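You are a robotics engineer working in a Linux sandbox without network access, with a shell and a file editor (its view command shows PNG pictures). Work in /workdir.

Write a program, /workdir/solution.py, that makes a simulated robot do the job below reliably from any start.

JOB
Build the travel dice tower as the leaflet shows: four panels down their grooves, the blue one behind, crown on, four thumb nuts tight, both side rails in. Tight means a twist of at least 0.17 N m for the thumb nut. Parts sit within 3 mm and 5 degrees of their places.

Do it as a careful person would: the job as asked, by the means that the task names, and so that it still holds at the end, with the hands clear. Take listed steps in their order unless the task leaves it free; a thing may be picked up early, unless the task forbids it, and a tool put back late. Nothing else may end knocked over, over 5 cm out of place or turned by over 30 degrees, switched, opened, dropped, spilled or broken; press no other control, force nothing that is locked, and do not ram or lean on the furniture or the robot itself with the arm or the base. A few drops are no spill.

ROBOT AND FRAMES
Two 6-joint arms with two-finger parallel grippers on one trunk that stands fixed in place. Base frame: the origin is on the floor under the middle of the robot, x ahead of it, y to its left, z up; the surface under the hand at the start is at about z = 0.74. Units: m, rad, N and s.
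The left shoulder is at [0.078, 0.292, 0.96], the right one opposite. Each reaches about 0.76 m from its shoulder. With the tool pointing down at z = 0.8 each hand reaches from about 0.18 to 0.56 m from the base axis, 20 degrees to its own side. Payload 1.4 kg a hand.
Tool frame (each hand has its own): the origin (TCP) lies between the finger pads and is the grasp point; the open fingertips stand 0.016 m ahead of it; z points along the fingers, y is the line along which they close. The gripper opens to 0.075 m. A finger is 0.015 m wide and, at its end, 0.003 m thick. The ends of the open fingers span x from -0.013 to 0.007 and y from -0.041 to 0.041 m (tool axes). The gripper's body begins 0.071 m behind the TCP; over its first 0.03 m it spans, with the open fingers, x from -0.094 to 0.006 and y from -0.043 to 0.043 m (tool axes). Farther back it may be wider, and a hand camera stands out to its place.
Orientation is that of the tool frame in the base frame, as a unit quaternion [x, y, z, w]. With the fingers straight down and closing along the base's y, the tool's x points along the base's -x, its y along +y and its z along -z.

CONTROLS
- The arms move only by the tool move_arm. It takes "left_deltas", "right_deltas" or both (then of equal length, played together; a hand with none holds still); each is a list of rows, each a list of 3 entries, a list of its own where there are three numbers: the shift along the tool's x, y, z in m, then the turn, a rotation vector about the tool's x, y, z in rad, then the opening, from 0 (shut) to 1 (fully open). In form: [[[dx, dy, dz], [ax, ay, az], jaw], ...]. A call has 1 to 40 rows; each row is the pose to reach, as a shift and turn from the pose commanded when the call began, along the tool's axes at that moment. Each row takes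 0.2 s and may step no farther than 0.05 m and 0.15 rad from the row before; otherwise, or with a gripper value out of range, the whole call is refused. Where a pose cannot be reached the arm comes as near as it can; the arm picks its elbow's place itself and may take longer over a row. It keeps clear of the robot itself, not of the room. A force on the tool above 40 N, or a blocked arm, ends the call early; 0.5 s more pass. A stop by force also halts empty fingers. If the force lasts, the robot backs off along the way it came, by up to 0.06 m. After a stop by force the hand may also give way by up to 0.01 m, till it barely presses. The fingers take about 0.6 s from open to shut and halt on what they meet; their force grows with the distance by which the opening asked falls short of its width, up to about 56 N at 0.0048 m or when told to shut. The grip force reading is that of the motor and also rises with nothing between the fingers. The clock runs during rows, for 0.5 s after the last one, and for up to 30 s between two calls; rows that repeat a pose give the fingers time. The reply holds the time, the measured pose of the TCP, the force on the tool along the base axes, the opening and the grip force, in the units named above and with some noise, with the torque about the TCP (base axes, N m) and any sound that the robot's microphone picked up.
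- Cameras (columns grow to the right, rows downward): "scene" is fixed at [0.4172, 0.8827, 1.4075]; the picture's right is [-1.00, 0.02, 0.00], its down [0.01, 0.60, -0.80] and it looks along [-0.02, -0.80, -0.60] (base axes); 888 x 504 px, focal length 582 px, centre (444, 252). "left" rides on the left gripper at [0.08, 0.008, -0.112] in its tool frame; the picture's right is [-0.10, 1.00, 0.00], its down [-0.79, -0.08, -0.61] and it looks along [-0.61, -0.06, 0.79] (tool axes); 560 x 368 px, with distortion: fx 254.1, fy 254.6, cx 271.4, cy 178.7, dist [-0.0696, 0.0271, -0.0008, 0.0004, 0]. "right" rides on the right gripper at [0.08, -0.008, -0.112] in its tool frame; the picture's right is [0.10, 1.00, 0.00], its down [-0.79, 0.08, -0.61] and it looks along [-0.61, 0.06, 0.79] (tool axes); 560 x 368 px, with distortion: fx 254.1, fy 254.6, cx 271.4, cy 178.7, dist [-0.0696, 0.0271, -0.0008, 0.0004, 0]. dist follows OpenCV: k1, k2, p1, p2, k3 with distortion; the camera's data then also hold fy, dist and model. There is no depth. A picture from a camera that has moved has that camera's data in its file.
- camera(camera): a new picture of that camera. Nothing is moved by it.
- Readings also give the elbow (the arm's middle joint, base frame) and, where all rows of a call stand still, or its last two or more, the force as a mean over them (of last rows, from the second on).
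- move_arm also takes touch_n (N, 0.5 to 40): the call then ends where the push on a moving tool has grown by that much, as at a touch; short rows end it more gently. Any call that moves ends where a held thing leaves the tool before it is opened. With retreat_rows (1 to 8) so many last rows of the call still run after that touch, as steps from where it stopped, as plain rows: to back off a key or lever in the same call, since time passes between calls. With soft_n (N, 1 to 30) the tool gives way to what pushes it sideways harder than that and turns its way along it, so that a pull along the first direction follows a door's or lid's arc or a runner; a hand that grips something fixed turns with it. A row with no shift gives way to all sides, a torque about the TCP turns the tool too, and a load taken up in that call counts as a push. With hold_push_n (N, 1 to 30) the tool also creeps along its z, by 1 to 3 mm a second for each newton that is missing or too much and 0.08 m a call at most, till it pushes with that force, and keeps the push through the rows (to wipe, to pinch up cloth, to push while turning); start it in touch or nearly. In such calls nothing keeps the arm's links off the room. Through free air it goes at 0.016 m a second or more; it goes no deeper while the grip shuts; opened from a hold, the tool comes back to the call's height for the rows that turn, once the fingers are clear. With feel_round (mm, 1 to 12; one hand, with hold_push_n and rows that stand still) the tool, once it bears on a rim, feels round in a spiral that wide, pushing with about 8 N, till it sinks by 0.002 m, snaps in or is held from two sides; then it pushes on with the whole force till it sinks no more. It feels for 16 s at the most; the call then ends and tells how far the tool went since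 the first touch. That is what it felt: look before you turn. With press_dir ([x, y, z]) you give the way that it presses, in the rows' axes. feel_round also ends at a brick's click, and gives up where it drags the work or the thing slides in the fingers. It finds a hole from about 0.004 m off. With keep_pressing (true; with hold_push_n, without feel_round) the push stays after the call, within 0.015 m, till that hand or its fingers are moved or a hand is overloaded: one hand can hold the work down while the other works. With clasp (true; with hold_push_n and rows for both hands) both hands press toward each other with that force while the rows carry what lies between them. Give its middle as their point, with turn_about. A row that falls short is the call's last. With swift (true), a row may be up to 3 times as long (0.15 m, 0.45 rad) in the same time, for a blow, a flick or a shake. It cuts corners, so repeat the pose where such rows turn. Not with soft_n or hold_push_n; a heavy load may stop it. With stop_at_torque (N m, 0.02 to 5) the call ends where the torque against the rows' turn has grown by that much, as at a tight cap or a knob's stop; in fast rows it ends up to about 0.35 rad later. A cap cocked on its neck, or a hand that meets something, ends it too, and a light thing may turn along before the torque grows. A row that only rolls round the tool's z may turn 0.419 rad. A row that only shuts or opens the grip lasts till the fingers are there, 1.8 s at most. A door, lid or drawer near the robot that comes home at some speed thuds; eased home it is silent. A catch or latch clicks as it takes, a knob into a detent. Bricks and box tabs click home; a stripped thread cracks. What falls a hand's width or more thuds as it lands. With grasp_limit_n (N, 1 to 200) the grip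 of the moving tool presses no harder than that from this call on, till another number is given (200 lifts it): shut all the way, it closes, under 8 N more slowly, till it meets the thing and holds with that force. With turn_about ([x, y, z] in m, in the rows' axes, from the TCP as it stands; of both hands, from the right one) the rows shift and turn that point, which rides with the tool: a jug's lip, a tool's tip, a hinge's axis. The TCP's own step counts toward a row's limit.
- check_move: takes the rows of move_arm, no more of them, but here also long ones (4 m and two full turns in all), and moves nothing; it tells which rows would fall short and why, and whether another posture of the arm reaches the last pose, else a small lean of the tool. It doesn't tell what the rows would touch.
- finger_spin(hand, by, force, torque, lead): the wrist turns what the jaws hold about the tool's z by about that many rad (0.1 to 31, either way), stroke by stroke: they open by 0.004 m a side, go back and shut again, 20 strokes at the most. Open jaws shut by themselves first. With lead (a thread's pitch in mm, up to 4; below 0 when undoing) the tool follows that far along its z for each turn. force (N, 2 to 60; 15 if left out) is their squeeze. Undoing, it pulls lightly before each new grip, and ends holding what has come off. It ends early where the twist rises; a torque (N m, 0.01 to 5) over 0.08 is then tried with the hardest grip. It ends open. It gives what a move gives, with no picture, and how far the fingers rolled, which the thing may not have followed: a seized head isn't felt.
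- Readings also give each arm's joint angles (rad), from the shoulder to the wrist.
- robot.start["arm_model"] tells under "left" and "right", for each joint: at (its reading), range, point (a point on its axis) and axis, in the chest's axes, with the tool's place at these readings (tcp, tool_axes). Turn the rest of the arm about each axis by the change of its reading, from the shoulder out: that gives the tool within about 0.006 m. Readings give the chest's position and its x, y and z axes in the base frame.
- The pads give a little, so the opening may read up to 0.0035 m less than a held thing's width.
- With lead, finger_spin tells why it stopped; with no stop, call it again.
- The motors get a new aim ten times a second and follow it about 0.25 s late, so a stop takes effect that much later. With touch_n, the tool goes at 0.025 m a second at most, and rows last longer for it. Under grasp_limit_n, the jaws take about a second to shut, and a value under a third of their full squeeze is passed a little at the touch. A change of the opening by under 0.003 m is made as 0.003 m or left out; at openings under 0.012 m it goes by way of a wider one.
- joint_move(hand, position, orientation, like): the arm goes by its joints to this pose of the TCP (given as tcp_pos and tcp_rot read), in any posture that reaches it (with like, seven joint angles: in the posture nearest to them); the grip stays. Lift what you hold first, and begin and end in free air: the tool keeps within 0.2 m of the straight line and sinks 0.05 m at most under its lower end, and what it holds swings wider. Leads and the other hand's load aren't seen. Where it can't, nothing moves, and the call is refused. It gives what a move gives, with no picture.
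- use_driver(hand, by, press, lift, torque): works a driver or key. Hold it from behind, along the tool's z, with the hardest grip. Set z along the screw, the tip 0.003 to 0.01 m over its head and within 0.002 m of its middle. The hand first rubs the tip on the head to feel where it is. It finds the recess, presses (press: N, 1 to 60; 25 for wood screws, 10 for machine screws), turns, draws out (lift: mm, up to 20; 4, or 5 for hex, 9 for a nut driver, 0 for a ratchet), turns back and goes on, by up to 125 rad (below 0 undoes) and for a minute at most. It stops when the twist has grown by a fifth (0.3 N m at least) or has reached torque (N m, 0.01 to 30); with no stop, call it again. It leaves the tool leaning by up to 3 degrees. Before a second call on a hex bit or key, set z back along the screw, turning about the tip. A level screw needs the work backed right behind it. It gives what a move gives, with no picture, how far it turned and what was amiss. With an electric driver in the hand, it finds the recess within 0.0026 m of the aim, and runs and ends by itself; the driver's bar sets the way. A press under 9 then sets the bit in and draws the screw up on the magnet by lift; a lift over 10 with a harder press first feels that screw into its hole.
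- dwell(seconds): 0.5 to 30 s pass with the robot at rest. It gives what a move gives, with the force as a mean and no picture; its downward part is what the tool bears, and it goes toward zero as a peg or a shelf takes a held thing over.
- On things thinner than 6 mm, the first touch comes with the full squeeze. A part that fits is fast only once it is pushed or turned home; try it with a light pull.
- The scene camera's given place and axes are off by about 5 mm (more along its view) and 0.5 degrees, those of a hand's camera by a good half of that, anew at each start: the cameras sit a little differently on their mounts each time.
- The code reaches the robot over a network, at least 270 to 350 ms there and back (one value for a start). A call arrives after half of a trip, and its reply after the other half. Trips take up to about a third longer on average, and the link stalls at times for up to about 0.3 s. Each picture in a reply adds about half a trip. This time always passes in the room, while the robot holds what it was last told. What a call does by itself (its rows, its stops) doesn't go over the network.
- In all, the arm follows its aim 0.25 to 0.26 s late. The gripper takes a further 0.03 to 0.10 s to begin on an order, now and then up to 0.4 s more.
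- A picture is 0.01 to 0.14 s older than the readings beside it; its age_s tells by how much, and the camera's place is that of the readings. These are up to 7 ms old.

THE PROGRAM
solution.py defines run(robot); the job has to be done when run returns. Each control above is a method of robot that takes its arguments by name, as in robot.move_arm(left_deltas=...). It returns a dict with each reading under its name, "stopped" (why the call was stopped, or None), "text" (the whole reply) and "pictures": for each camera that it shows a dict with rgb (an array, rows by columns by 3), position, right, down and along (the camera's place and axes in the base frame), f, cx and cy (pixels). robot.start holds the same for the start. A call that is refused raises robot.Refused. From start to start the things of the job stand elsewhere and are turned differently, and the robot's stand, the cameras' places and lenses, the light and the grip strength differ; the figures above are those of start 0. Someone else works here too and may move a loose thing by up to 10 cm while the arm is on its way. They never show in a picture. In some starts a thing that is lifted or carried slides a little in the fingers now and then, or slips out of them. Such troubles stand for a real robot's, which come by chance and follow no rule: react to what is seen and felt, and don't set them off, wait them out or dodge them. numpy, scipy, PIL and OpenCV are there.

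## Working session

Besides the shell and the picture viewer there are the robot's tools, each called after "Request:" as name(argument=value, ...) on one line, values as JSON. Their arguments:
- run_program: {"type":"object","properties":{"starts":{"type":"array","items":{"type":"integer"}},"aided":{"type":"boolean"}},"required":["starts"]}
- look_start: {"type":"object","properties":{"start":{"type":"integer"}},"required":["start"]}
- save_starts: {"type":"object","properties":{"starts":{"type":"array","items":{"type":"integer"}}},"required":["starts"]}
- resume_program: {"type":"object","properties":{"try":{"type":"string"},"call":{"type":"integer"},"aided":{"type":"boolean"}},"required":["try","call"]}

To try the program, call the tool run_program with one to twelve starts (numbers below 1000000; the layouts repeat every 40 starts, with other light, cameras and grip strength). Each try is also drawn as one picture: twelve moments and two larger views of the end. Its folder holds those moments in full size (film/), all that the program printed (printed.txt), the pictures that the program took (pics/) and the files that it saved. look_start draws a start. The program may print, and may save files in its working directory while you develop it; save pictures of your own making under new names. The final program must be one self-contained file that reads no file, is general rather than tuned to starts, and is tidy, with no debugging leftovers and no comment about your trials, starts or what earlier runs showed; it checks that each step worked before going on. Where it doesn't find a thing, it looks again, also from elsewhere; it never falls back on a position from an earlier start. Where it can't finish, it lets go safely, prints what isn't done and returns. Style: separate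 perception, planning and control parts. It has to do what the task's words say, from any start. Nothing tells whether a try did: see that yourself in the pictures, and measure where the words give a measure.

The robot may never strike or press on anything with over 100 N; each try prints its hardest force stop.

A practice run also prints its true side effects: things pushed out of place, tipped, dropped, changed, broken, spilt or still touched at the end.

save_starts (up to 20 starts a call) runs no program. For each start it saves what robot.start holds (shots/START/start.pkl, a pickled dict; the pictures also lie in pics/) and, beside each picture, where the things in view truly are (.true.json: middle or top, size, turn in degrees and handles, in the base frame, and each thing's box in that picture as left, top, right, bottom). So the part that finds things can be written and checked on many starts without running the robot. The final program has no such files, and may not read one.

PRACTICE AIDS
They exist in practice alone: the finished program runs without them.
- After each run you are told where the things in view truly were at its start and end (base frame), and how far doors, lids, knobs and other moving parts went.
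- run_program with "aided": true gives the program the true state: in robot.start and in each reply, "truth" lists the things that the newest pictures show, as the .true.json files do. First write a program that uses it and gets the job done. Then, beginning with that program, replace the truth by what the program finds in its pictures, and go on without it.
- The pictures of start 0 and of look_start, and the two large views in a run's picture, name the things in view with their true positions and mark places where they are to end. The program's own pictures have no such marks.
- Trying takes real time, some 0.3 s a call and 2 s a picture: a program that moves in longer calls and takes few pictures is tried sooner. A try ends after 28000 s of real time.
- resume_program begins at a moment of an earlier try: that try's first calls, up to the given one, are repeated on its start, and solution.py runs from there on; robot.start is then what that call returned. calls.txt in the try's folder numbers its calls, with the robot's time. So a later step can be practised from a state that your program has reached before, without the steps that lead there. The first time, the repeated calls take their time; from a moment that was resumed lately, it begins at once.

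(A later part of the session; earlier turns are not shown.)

View /workdir/v/m.png

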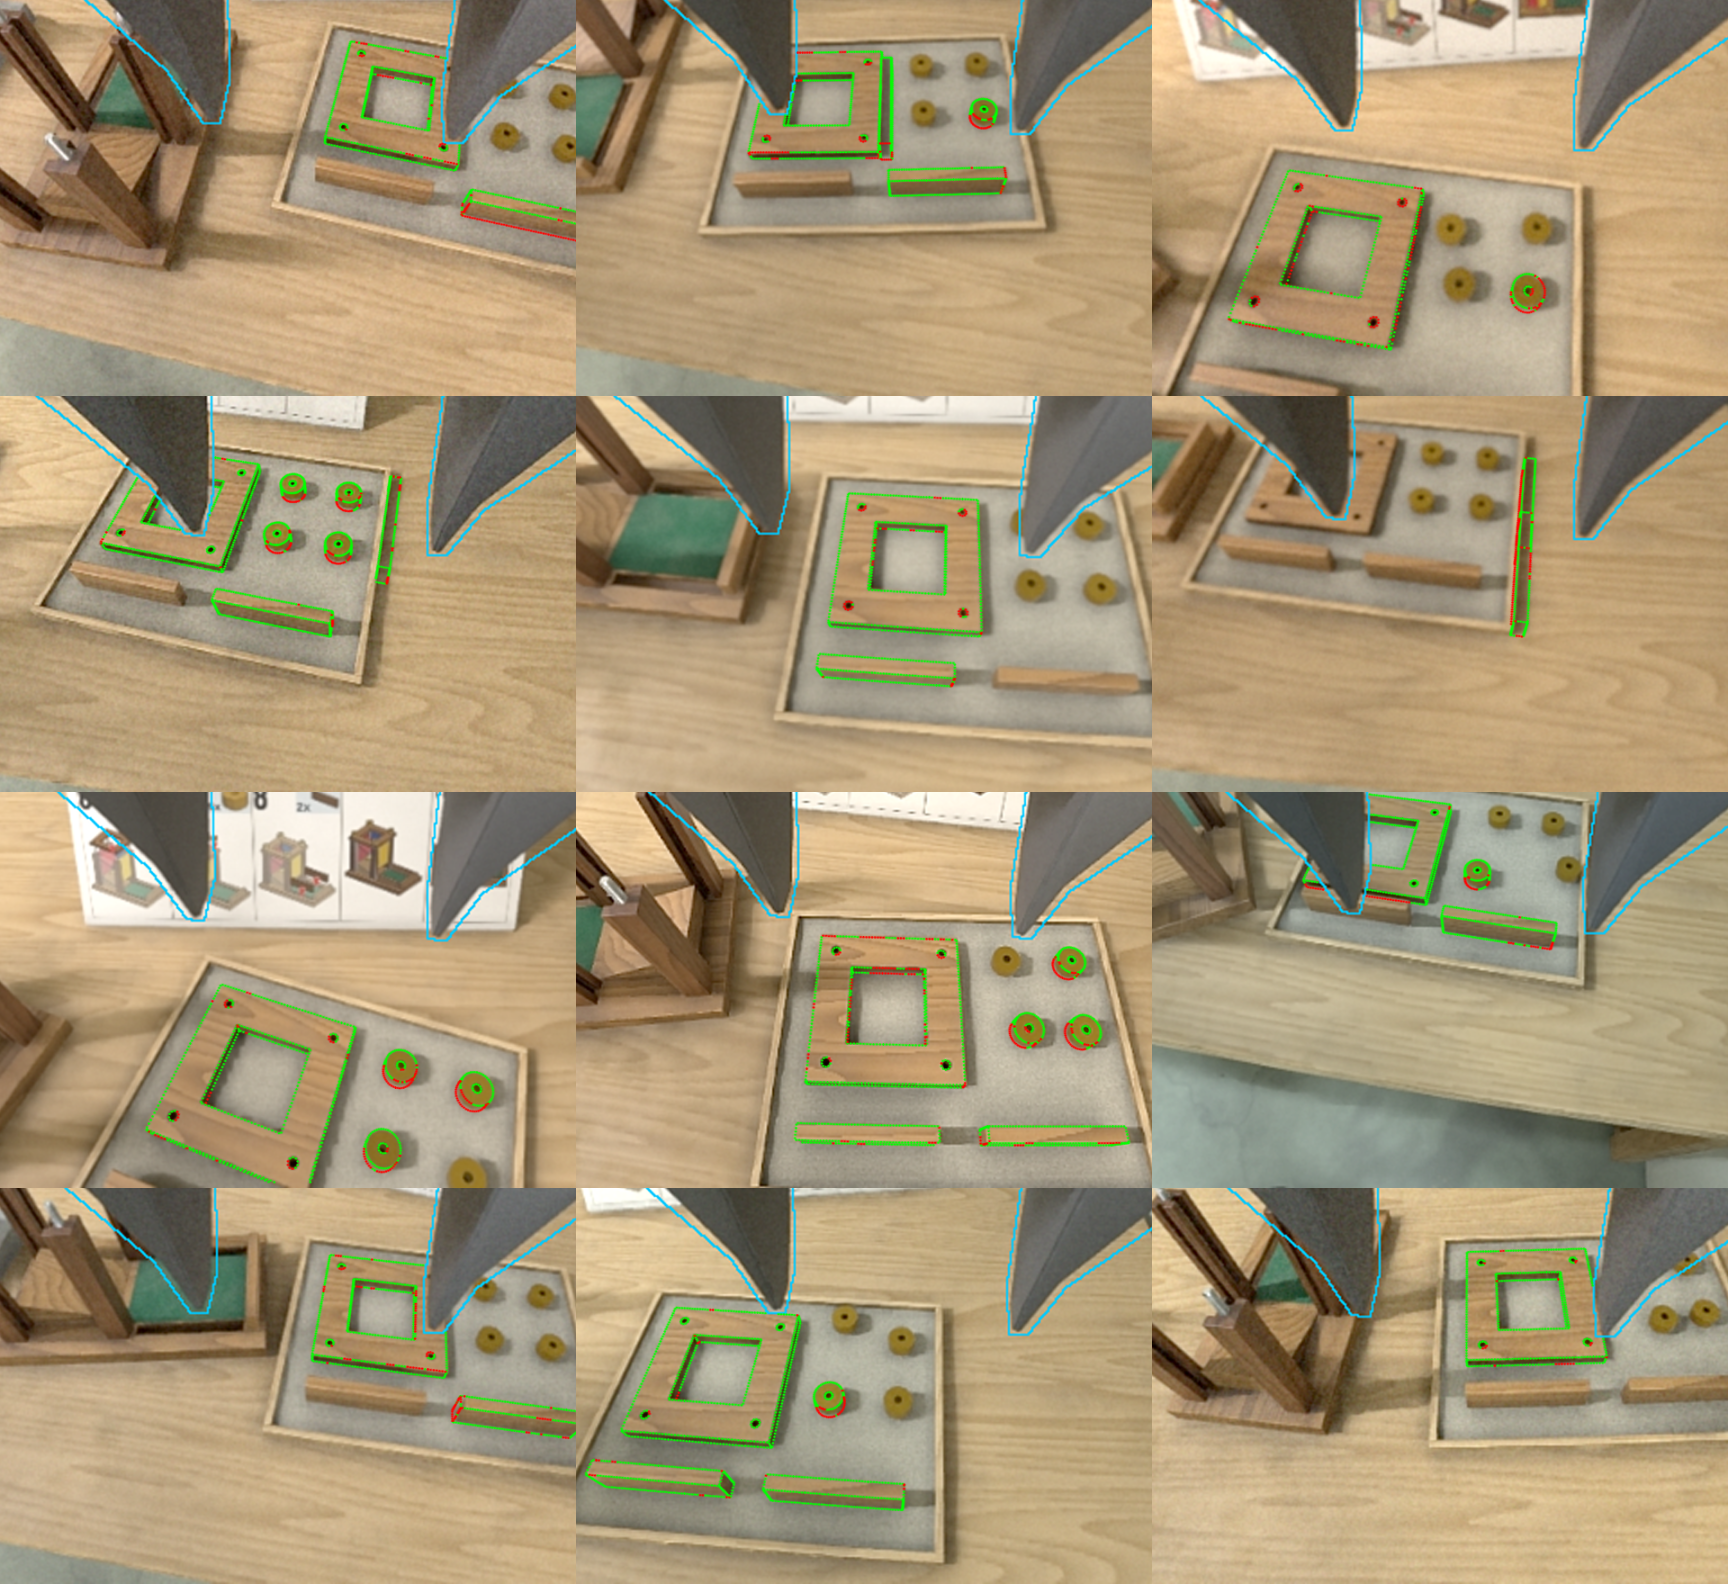

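```bash
cd /workdir && ls -la . src dev runs
```

```text
.:
total 56
drwxr-xr-x  9 agent agent 4096 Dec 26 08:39 .
drwxr-xr-x 22 root  root  4096 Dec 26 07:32 ..
drwxr-xr-x  2 agent agent 4096 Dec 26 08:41 dev
-rw-r--r--  1 agent agent  794 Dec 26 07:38 mont.py
drwxr-xr-x  2 agent agent 4096 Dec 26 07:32 pics
drwxr-xr-x 19 agent agent 4096 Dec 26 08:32 runs
-rw-r--r--  1 agent agent  757 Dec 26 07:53 sh.py
drwxr-xr-x 42 agent agent 4096 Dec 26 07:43 shots
-rw-r--r--  1 agent agent 5164 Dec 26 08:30 solution.py
drwxr-xr-x  2 agent agent 4096 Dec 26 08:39 src
drwxr-xr-x  3 agent agent 4096 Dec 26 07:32 start0
drwxr-xr-x  2 agent agent 4096 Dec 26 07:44 v

dev:
total 124
drwxr-xr-x 2 agent agent  4096 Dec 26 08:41 .
drwxr-xr-x 9 agent agent  4096 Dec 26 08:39 ..
-rw-r--r-- 1 agent agent  1418 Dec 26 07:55 C0.pkl
-rw-r--r-- 1 agent agent  2188 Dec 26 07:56 F1.pkl
-rw-r--r-- 1 agent agent  6379 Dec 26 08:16 cal.py
-rw-r--r-- 1 agent agent  2244 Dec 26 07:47 kin.py
-rw-r--r-- 1 agent agent   673 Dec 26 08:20 lay.py
-rw-r--r-- 1 agent agent   294 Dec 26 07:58 lg.py
-rw-r--r-- 1 agent agent  2106 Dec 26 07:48 mot.py
-rw-r--r-- 1 agent agent  1328 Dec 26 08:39 off.py
-rw-r--r-- 1 agent agent 37057 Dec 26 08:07 r6.pkl
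-rw-r--r-- 1 agent agent  3127 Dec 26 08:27 t.py
-rw-r--r-- 1 agent agent   886 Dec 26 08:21 t2.py
-rw-r--r-- 1 agent agent  3899 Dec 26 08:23 t3.py
-rw-r--r-- 1 agent agent  1136 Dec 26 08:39 t4.py
-rw-r--r-- 1 agent agent  3173 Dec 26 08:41 t5.py
-rw-r--r-- 1 agent agent  6473 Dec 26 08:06 vis.py
-rw-r--r-- 1 agent agent  5358 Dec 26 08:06 vis2.py
-rw-r--r-- 1 agent agent   520 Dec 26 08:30 x1.py

runs:
total 76
drwxr-xr-x 19 agent agent 4096 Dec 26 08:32 .
drwxr-xr-x  9 agent agent 4096 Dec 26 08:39 ..
drwxr-xr-x  3 agent agent 4096 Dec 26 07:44 003_start10
drwxr-xr-x  4 agent agent 4096 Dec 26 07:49 004_start11
drwxr-xr-x  4 agent agent 4096 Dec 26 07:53 005_start11
drwxr-xr-x  4 agent agent 4096 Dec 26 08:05 006_start18
drwxr-xr-x  4 agent agent 4096 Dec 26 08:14 007_start11
drwxr-xr-x  4 agent agent 4096 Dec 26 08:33 008_start12
drwxr-xr-x  4 agent agent 4096 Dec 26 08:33 008_start15
drwxr-xr-x  4 agent agent 4096 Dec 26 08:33 008_start17
drwxr-xr-x  4 agent agent 4096 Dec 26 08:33 008_start2
drwxr-xr-x  4 agent agent 4096 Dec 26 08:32 008_start25
drwxr-xr-x  4 agent agent 4096 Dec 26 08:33 008_start28
drwxr-xr-x  4 agent agent 4096 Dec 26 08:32 008_start3
drwxr-xr-x  4 agent agent 4096 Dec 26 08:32 008_start33
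drwxr-xr-x  4 agent agent 4096 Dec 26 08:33 008_start35
drwxr-xr-x  4 agent agent 4096 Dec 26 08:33 008_start39
drwxr-xr-x  4 agent agent 4096 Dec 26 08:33 008_start7
drwxr-xr-x  4 agent agent 4096 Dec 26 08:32 008_start9

src:
total 56
drwxr-xr-x 2 agent agent  4096 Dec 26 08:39 .
drwxr-xr-x 9 agent agent  4096 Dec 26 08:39 ..
-rw-r--r-- 1 agent agent  3208 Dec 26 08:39 10_geometry.py
-rw-r--r-- 1 agent agent  4314 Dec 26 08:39 20_arm.py
-rw-r--r-- 1 agent agent 10942 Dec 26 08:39 30_shapes.py
-rw-r--r-- 1 agent agent 11628 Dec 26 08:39 40_vision.py
-rw-r--r-- 1 agent agent 11470 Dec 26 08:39 50_world.py
```

```bash
cd /workdir && cat src/10_geometry.py src/20_arm.py src/30_shapes.py
```

```text
"""Builds the travel dice tower with two soft arms and their hand cameras.

Geometry    poses, the arms' kinematics and the shapes of the parts
Perception  fits those shapes to pictures and learns the arms' errors from them
Planning    chooses the frame's place, grips, view points and free paths
Control     moves the arms
The job     the leaflet's steps, each checked before the next
"""
import heapq
import itertools
import math

import cv2
import numpy as np

# ======================================================================
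# Geometry
# ======================================================================

MM = 0.001
TABLE = 0.74


def rot(v):
    return cv2.Rodrigues(np.asarray(v, float))[0]


def rotvec(R):
    v = np.array([R[2, 1] - R[1, 2], R[0, 2] - R[2, 0], R[1, 0] - R[0, 1]]) / 2
    sine, cosine = np.linalg.norm(v), (np.trace(R) - 1) / 2
    if cosine < -0.99:
        return cv2.Rodrigues(np.ascontiguousarray(R))[0].ravel()
    return v * (math.atan2(sine, cosine) / sine if sine > 1e-9 else 1.0)


def pose(R=None, p=(0, 0, 0)):
    T = np.eye(4)
    if R is not None:
        T[:3, :3] = R
    T[:3, 3] = p
    return T


def shift(x=0.0, y=0.0, z=0.0):
    """A translation; arrays give a stack of them."""
    x, y, z = np.broadcast_arrays(x, y, z)
    T = np.tile(np.eye(4), x.shape + (1, 1))
    T[..., 0, 3], T[..., 1, 3], T[..., 2, 3] = x, y, z
    return T


def turn(axis, angle):
    """A turn about 'x', 'y' or 'z'; an array of angles gives a stack of them."""
    i, j = {'x': (1, 2), 'y': (2, 0), 'z': (0, 1)}[axis]
    T = np.tile(np.eye(4), np.shape(angle) + (1, 1))
    T[..., i, i] = T[..., j, j] = np.cos(angle)
    T[..., j, i] = np.sin(angle)
    T[..., i, j] = -np.sin(angle)
    return T


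def flat(x, y, z, yaw):
    return shift(x, y, z) @ turn('z', yaw)


def yaw_of(T):
    return math.atan2(T[1, 0], T[0, 0])


def tilt_of(T):
    return math.acos(np.clip(T[2, 2], -1, 1))


def inv(T):
    out = np.zeros_like(T)
    out[..., :3, :3] = np.swapaxes(T[..., :3, :3], -1, -2)
    out[..., :3, 3] = -(out[..., :3, :3] @ T[..., :3, 3:])[..., 0]
    out[..., 3, 3] = 1
    return out


def apply(T, P):
    """Points (n, 3) moved by a pose or by a stack of poses."""
    P = np.asarray(P, float)
    return P @ np.swapaxes(T[..., :3, :3], -1, -2) + (T[..., None, :3, 3] if P.ndim > 1 else T[..., :3, 3])


def twist(x):
    return pose(rot(x[3:]), x[:3])


def untwist(T):
    return np.r_[T[:3, 3], rotvec(T[:3, :3])]


def adjoint(T):
    R = T[:3, :3]
    return np.block([[R, np.cross(T[:3, 3], R.T).T], [np.zeros((3, 3)), R]])


def apart(A, B):
    """Distance and angle between two poses."""
    d = untwist(inv(A) @ B)
    return np.linalg.norm(d[:3]), np.linalg.norm(d[3:])


def between(A, B, count):
    """Poses on the straight way from A (left out) to B."""
    d = untwist(inv(A) @ B)
    return [A @ twist(d * k / count) for k in range(1, count + 1)]


def wrap(angle, period=2 * math.pi):
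    return (angle + period / 2) % period - period / 2


def ramp(x, low, high):
    return np.clip((x - low) / (high - low), 0, 1)


def lattice(*axes):
    return np.column_stack([a.ravel() for a in np.meshgrid(*axes, indexing='ij')]).astype(float)


# ---------------------------------------------------------------------- arms

SIDE = {'left': 1.0, 'right': -1.0}
OTHER = {'left': 'right', 'right': 'left'}
OPENING = 0.075
JOINT_RANGE = np.array([[-2.583, 3.019], [-1.536, 2.059], [0.035, 3.054],
                        [-1.536, 1.536], [0.035, 3.107], [-2.059, 2.059]])
JOINT_AXIS = 'zyyyxz'
DOWN = np.diag([-1.0, 1.0, -1.0, 1.0])
FLANGE = shift(-0.044, 0, -0.1663) @ DOWN
# link, mass and its middle in that link
MASSES = [(1, 1.5, (0, 0, 0.13)), (2, 1.0, (0.12, 0, 0.05)), (3, 0.45, (0, 0, -0.05)),
          (4, 0.4, (-0.02, 0, -0.01)), (5, 0.75, (-0.045, 0, -0.07))]


def joint_signs(hand):
    s = SIDE[hand]
    return np.array([-s, 1, 1, 1, s, s])


def shoulder(hand):
    return shift(0.06, 0.3 * SIDE[hand], 0.96)


def links(hand, q, base=None):
    """The six links' poses and the tool's, for one set of joint angles or a stack."""
    a = (np.asarray(q) - [0, 0, math.pi / 2, math.pi / 2, math.pi / 2, 0]) * joint_signs(hand)
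    steps = [(0, 0, 0), (0.02, 0, 0), (0, 0, 0.264), (0.245, 0, 0.06), (0, 0, -0.074), (0, 0, 0)]
    T, out = shoulder(hand) if base is None else base, []
    for k, step in enumerate(steps):
        T = T @ pose(None, step) @ turn(JOINT_AXIS[k], a[..., k])
        out.append(T)
    return out + [T @ FLANGE]


def joint_axes(hand, chain):
    return [s * T[:3, 'xyz'.index(axis)] for T, axis, s in zip(chain, JOINT_AXIS, joint_signs(hand))]


def gravity_torques(hand, q):
    chain = links(hand, q)
    axes = joint_axes(hand, chain)
    torque = np.zeros(6)
    for link, mass, middle in MASSES:
        p = apply(chain[link], middle)
        for j in range(link + 1):
            d = p - chain[j][:3, 3]
            torque[j] += 9.81 * mass * (d[0] * axes[j][1] - d[1] * axes[j][0])
    return torque


def solve_joints(hand, T):
    """Joint angles for tool poses, and the reach that is left over (m; below 0: out of reach)."""
    s = SIDE[hand]
    w = (T @ inv(FLANGE))[..., :3, 3] - shoulder(hand)[:3, 3]
    swing = np.arctan2(w[..., 1], w[..., 0])
    M = turn('z', -swing) @ T @ DOWN
    pitch = np.arctan2(M[..., 0, 2], M[..., 2, 2])
    lean = np.arcsin(np.clip(-M[..., 1, 2], -1, 1))
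    roll = np.arctan2(M[..., 1, 0], M[..., 1, 1])
    r = np.hypot(w[..., 0], w[..., 1]) - 0.02 + 0.074 * np.sin(pitch)
    h = w[..., 2] + 0.074 * np.cos(pitch)
    upper, fore, span = 0.264, math.hypot(0.245, 0.06), np.hypot(r, h)
    bend = np.arccos(np.clip((span ** 2 - upper ** 2 - fore ** 2) / (2 * upper * fore), -1, 1))
    lift = np.arctan2(r, h) - np.arctan2(fore * np.sin(bend), upper + fore * np.cos(bend))
    elbow = bend + math.atan2(0.06, 0.245)
    q = np.stack([-s * swing, lift, elbow, pitch - lift - elbow + math.pi, math.pi / 2 + s * lean, s * roll], -1)
    room = np.minimum(q - JOINT_RANGE[:, 0], JOINT_RANGE[:, 1] - q).min(-1)
    return q, np.minimum(upper + fore - span, 0.15 * room)


def hand_down(yaw, pitch):
    """A tool pointing down; with pitch > 0 its wrist leans toward its camera's side."""
    return turn('z', yaw) @ DOWN @ turn('y', -np.asarray(pitch))


def hand_balls(opening):
    """Balls (x, y, z, radius in the tool frame) that cover the gripper and its camera."""
    balls = []
    for s in (-1, 1):
        for x, out, z, r in [(1, 2, 13, 3), (-7, 2, 12, 3), (2, 3, 3, 4), (-10, 3, 3, 4), (0, 5, -12, 6),
                             (-17, 5, -12, 6), (0, 8, -32, 9), (-28, 8, -32, 9), (-2, 14, -55, 14), (-48, 12, -55, 13)]:
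            balls.append((x, s * (opening / MM / 2 + out), z, r))
        balls += [(x, s * 27, -90, 21) for x in (-12, -44, -76)]
    balls += [(-12, 0, -90, 21), (-76, 0, -90, 21), (-44, 0, -125, 42), (-44, 0, -170, 42),
              (30, 0, -125, 16), (88, 0, -122, 33)]
    return np.array(balls) * MM


def arm_balls(hand, q, opening):
    """Middles and radii of balls over the whole arm, for a stack of joint angles."""
    chain = links(hand, q)
    balls = hand_balls(opening)
    middles = [apply(chain[1], [(0, 0, z) for z in (0.09, 0.18, 0.264)]),
               apply(chain[2], [(x, 0, 0.06) for x in (0.06, 0.12, 0.18, 0.245)]),
               apply(chain[3], [(0.03, 0, -0.074), (-0.03, 0, -0.074)]),
               apply(chain[6], balls[:, :3])]
    return np.concatenate(middles, -2), np.r_[np.full(9, 0.045), balls[:, 3]]


# ---------------------------------------------------------------------- shapes

def box(x, y, z, T=None):
    """A box from its spans in mm, as (pose of its middle, half sizes)."""
    low, high = np.sort(np.array([x, y, z], float) * MM).T
    middle = pose(None, (low + high) / 2)
    return (middle if T is None else T @ middle), (high - low) / 2


class Solid:
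    """A union of boxes."""

    def __init__(self, boxes):
        self.boxes = list(boxes)
        self.into = inv(np.array([b[0] for b in self.boxes]).reshape(-1, 4, 4))
        self.half = np.array([b[1] for b in self.boxes]).reshape(-1, 1, 3)

    def placed(self, T):
        return [(T @ middle, half) for middle, half in self.boxes]

    def distance(self, P):
        d = np.abs(apply(self.into, P.reshape(-1, 3))) - self.half
        d = np.linalg.norm(np.maximum(d, 0), axis=2) + np.minimum(d.max(2), 0)
        return d.min(0, initial=1.0).reshape(P.shape[:-1])

    def hides(self, eye, P):
        origin = apply(self.into, eye[None])
        way = apply(self.into, P) - origin
        way[np.abs(way) < 1e-9] = 1e-9
        half = self.half - 0.05 * MM
        a, b = (-half - origin) / way, (half - origin) / way
        enter, leave = np.minimum(a, b).max(2), np.maximum(a, b).min(2)
        end = 1 - 0.4 * MM / np.linalg.norm(P - eye, axis=1)
        return ((enter < leave) & (enter < end) & (leave > 0)).any(0)


class Shape(Solid):
    """A solid with what a camera sees of it: points on its edges, and patches of known colour.

    Lines, rings and rods are in mm. `core` boxes hide things but show no edges of their own.
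    """

    def __init__(self, boxes=(), core=(), lines=(), rings=(), rods=(), patches=(), step=3.0):
        super().__init__(list(boxes) + list(core))
        self.step, self.rods = step * MM, np.array(rods, float) * MM
        self.patches = [(colour, np.asarray(P, float) * MM, gain) for colour, P, gain in patches]
        edges = [self._box_edge(T, half, axis, u, v) for T, half in boxes
                 for axis in range(3) for u in (-1, 1) for v in (-1, 1)]
        for line in lines:
            line = np.array(line, float) * MM
            edges += [self._line(a, b) for a, b in zip(line, line[1:])]
        for x, y, z, radius in rings:
            t = np.linspace(0, 2 * math.pi, max(10, int(6 * radius / step)), endpoint=False)
            edges.append((np.column_stack([x + radius * np.cos(t), y + radius * np.sin(t), z + 0 * t]) * MM,
                          np.column_stack([-np.sin(t), np.cos(t), 0 * t])))
        self.points, self.tangents = (np.vstack(a) for a in zip(*edges))
        self.corners = lattice(*zip(self.points.min(0), self.points.max(0)))
        self.middle = self.corners.mean(0)
        self.radius = np.linalg.norm(self.corners[0] - self.middle)

    def _line(self, a, b):
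        length = np.linalg.norm(b - a)
        n = max(2, int(length / self.step))
        return a + np.outer((np.arange(n) + 0.5) / n, b - a), np.tile((b - a) / length, (n, 1))

    def _box_edge(self, T, half, axis, u, v):
        """One edge of a box, without the stretches where another box goes on flush."""
        i, j = (axis + 1) % 3, (axis + 2) % 3
        U, V, along = u * T[:3, i], v * T[:3, j], T[:3, axis] * half[axis]
        middle = T[:3, 3] + U * half[i] + V * half[j]
        P, D = self._line(middle - along, middle + along)
        beside, above, across = (self.distance(P + 0.2 * MM * d) < 0 for d in (U - V, V - U, U + V))
        real = ~(beside | above | across) | ((beside ^ above) & across)
        return P[real], D[real]

    def edges(self, eye):
        """Edge points and their directions, with the rods' outlines as seen from the eye."""
        P, D = [self.points], [self.tangents]
        for x, y, radius, low, high in self.rods:
            toward = math.atan2(eye[1] - y, eye[0] - x)
            graze = math.acos(min(1, radius / max(math.hypot(eye[0] - x, eye[1] - y), 1e-6)))
            for a in (toward - graze, toward + graze):
                u, v = x + radius * math.cos(a), y + radius * math.sin(a)
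                points, tangents = self._line(np.array([u, v, low]), np.array([u, v, high]))
                P.append(points)
                D.append(tangents)
        return np.vstack(P), np.vstack(D)


# The kit's measures in mm. Every part has its origin under its middle; the frame's x points to the felt.
TOWER_X, POST, POST_TOP, STUD_TOP, BASE_TOP = -54.5, 45.0, 154.5, 174.0, 18.0
SLOT_X, SLOT_Y, SLOT_FLOOR = 53.2, 44.75, 12.0
PANEL_HALF, CROWN_HALF, CROWN_HEIGHT, CROWN_HOLE = 39.5, 59.0, 12.0, 31.0
NUT_RADIUS, NUT_HEIGHT, RAIL_HEIGHT, TRAY_FLOOR = 11.8, 15.0, 30.0, 6.0
STUDS = [(TOWER_X + u * POST, v * POST) for u in (-1, 1) for v in (-1, 1)]
PANELS = ('yellow', 'red', 'blue', 'clear')
NUTS = ('nut 1', 'nut 2', 'nut 3', 'nut 4')
RAILS = ('rail 1', 'rail 2')
PANEL_HEIGHT = {'yellow': 102.0, 'red': 134.0, 'blue': 134.0, 'clear': 134.0}
PANEL_RAMP = {'yellow': 44.2, 'red': 107.5}


def mm_pose(x, y, z, degrees=0):
    return flat(x * MM, y * MM, z * MM, math.radians(degrees))


IN_STAND = {'yellow': mm_pose(-58, -30, 8) @ turn('x', 0.035), 'red': mm_pose(58, 55, 8) @ turn('x', 0.035),
            'blue': mm_pose(-58, 55, 8), 'clear': mm_pose(58, -30, 8)}
PANEL_SEAT = {'yellow': mm_pose(TOWER_X + POST, 0, POST_TOP - 102, -90),
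              'red': mm_pose(TOWER_X - POST, 0, POST_TOP - 134, 90),
              'blue': mm_pose(TOWER_X, POST, POST_TOP - 134),
              'clear': mm_pose(TOWER_X, -POST, POST_TOP - 134)}
CROWN_SEAT = mm_pose(TOWER_X, 0, POST_TOP)
NUT_SEATS = [mm_pose(x, y, POST_TOP + CROWN_HEIGHT) for x, y in STUDS]
RAIL_SEATS = [mm_pose(SLOT_X, s * SLOT_Y, SLOT_FLOOR) for s in (-1, 1)]


def span(low, high, count):
    return np.linspace(low, high, count)


def frame_shape():
    top = (SLOT_FLOOR, BASE_TOP)
    boxes = [box((-120, 120), (-68.2, 68.2), (0, SLOT_FLOOR)), box((-120, 4.5), (-68.2, 68.2), top),
             box((102, 120), (-68.2, 68.2), top), box((4.5, 102), (-38.7, 38.7), top),
             box((4.5, 102), (50.8, 68.2), top), box((4.5, 102), (-50.8, -68.2), top),
             box((105.9, 114), (-50, 50), (BASE_TOP, 41.3)),
             box((-85, 0), (-33.3, 33.3), (-4, 0), mm_pose(-14.2, 0, 20.6) @ turn('y', 0.33))]
    for u, v in itertools.product((-1, 1), repeat=2):
        post = mm_pose(TOWER_X + u * POST, v * POST, 0)
        for x, y, z in [((-5, 10), (-5, 10), POST_TOP), ((-10, -5), (3, 10), POST_TOP),
                        ((3, 10), (-10, -5), POST_TOP), ((-10, -3), (-10, -3), POST_TOP)] + [((-3, 3), (-10, -5), 52.5)] * (u > 0):
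            boxes.append(box(u * np.array(x), v * np.array(y), (BASE_TOP, z), post))
    felt = [(105.9, -38.1, 21), (-6.8, -38.1, 21), (-6.8, 38.1, 21), (105.9, 38.1, 21)]
    posts = np.vstack([lattice([x - 10.5, x + 10.5], [y + 5 * np.sign(y)], span(40, 150, 3)) for x, y in STUDS])
    return Shape(boxes, lines=[felt], rings=[(x, y, STUD_TOP, 1.6) for x, y in STUDS],
                 rods=[(x, y, 3.05, POST_TOP + 2, STUD_TOP - 3) for x, y in STUDS],
                 patches=[('green', lattice(span(5, 98, 6), span(-31, 31, 5), [21.5]), 0.5),
                          ('green', lattice(span(5, 115, 6), [-52, 52], [21.5]), -0.3),
                          ('wood', posts, 0.05)])


def panel_boxes(name, T=None):
    T = np.eye(4) if T is None else T
    boxes = [box((-PANEL_HALF, PANEL_HALF), (-2.5, 2.5), (0, PANEL_HEIGHT[name]), T)]
    if name in PANEL_RAMP:
        boxes.append(box((-33, 33), (-53, 1), (-3.5, 0), T @ mm_pose(0, -2.5, PANEL_RAMP[name]) @ turn('x', 0.418)))
    return boxes


def panel_faces(name):
    return lattice(span(-33, 33, 4), [-3, 3], span(25, PANEL_HEIGHT[name] - 6, 5))


def panel_shape(name):
    return Shape(panel_boxes(name), patches=[(name, panel_faces(name), 0.3)] * (name != 'clear'), step=2.5)


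def stand_shape(filled=()):
    """The stand; while it is looked for, with the coloured panels that it holds."""
    boxes, patches = [box((-115, 115), (-85, 85), (0, 26))], []
    for name in filled:
        boxes += panel_boxes(name, IN_STAND[name])
        patches.append((name, apply(IN_STAND[name], panel_faces(name) * MM) / MM, 0.25))
    slots = [apply(IN_STAND[name], np.array([(-40.5, y, 18), (40.5, y, 18)]) * MM) / MM
             for name in PANELS for y in (-3.2, 3.2)]
    return Shape(boxes, lines=slots, patches=patches)


def tray_shape():
    wall = (TRAY_FLOOR, 13)
    boxes = [box((-140, 140), (-107.5, 107.5), (0, TRAY_FLOOR))]
    for s in (-1, 1):
        boxes += [box((s * 140, s * 134), (-107.5, 107.5), wall), box((-134, 134), (s * 107.5, s * 101.5), wall)]

    def rim(x, y, z):
        return np.vstack([lattice(span(-x, x, 7), [-y, y], [z]), lattice([-x, x], span(-y, y, 6), [z])])
    return Shape(boxes, patches=[('wood', rim(124, 91, 6.5), -0.4), ('wood', rim(152, 120, 0.5), 0.4)], step=4)


def crown_shape():
    o, i, z = CROWN_HALF, CROWN_HOLE, (0, CROWN_HEIGHT)
    boxes = [box((s * o, s * i), (-o, o), z) for s in (-1, 1)] + [box((-i, i), (s * o, s * i), z) for s in (-1, 1)]
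    top = lattice(span(-52, 52, 8), span(-52, 52, 8), [CROWN_HEIGHT + 0.5])
    return Shape(boxes, rings=[(u * POST, v * POST, CROWN_HEIGHT, 3.4) for u in (-1, 1) for v in (-1, 1)],
                 patches=[('wood', top[np.abs(top[:, :2]).max(1) > 35], 0.2)], step=2.5)


def nut_shape():
    core = [box((-11.2, 11.2), (-3, 3), (0, NUT_HEIGHT - 0.1), turn('z', k * math.pi / 6)) for k in range(6)]
    t = np.arange(8) * math.pi / 4

    def ring(radius):
        return np.column_stack([radius * np.cos(t), radius * np.sin(t), np.full(8, NUT_HEIGHT + 0.5)])
    return Shape(core=core, rings=[(0, 0, NUT_HEIGHT, NUT_RADIUS), (0, 0, NUT_HEIGHT, 3.1), (0, 0, 0, NUT_RADIUS)],
                 rods=[(0, 0, NUT_RADIUS, 1, NUT_HEIGHT - 1)], patches=[('brass', ring(8), 0.6)], step=1.5)


def rail_shape():
    return Shape([box((-48, 48), (-5, 5), (0, RAIL_HEIGHT))], step=2,
                 patches=[('wood', lattice(span(-44, 44, 6), [-5.5, 0, 5.5], [7, 20, RAIL_HEIGHT + 0.5]), 0.2)])


def finger_shape():
    """The outline of the fully open fingers as the hand's own camera sees it."""
    lines = [[(-14.7, 37.5, 5), (-37.55, 37.5, -30)], [(4.89, 38.37, 16), (4.89, 39.57, 16)],
             [(4.89, 41.57, 11), (6, 44.35, -10), (6, 47.22, -18), (8, 53.42, -38)]]
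    return Shape(lines=[np.array(line) * (1, s, 1) for line in lines for s in (-1, 1)], step=1)


def gripper_hulls(opening):
    """Corners of convex pieces that cover the gripper in its own camera's picture."""
    tip = [(5, 0, 16), (5, 4, 16), (-10, 0, 13), (-15, 0, 5), (6, 8, -12), (-26, 0, -12)]
    root = [(6, 8, -12), (-26, 0, -12), (-55, 0, -56), (10, 0, -64), (10, 30, -64), (8, 17, -38)]
    fingers = [(np.array(piece) + (0, opening / MM / 2, 0)) * (1, s, 1) for piece in (tip, root) for s in (-1, 1)]
    return [P * MM for P in fingers + [lattice([-94, -30, 12], [-60, 0, 60], [-62, -100])]]
```

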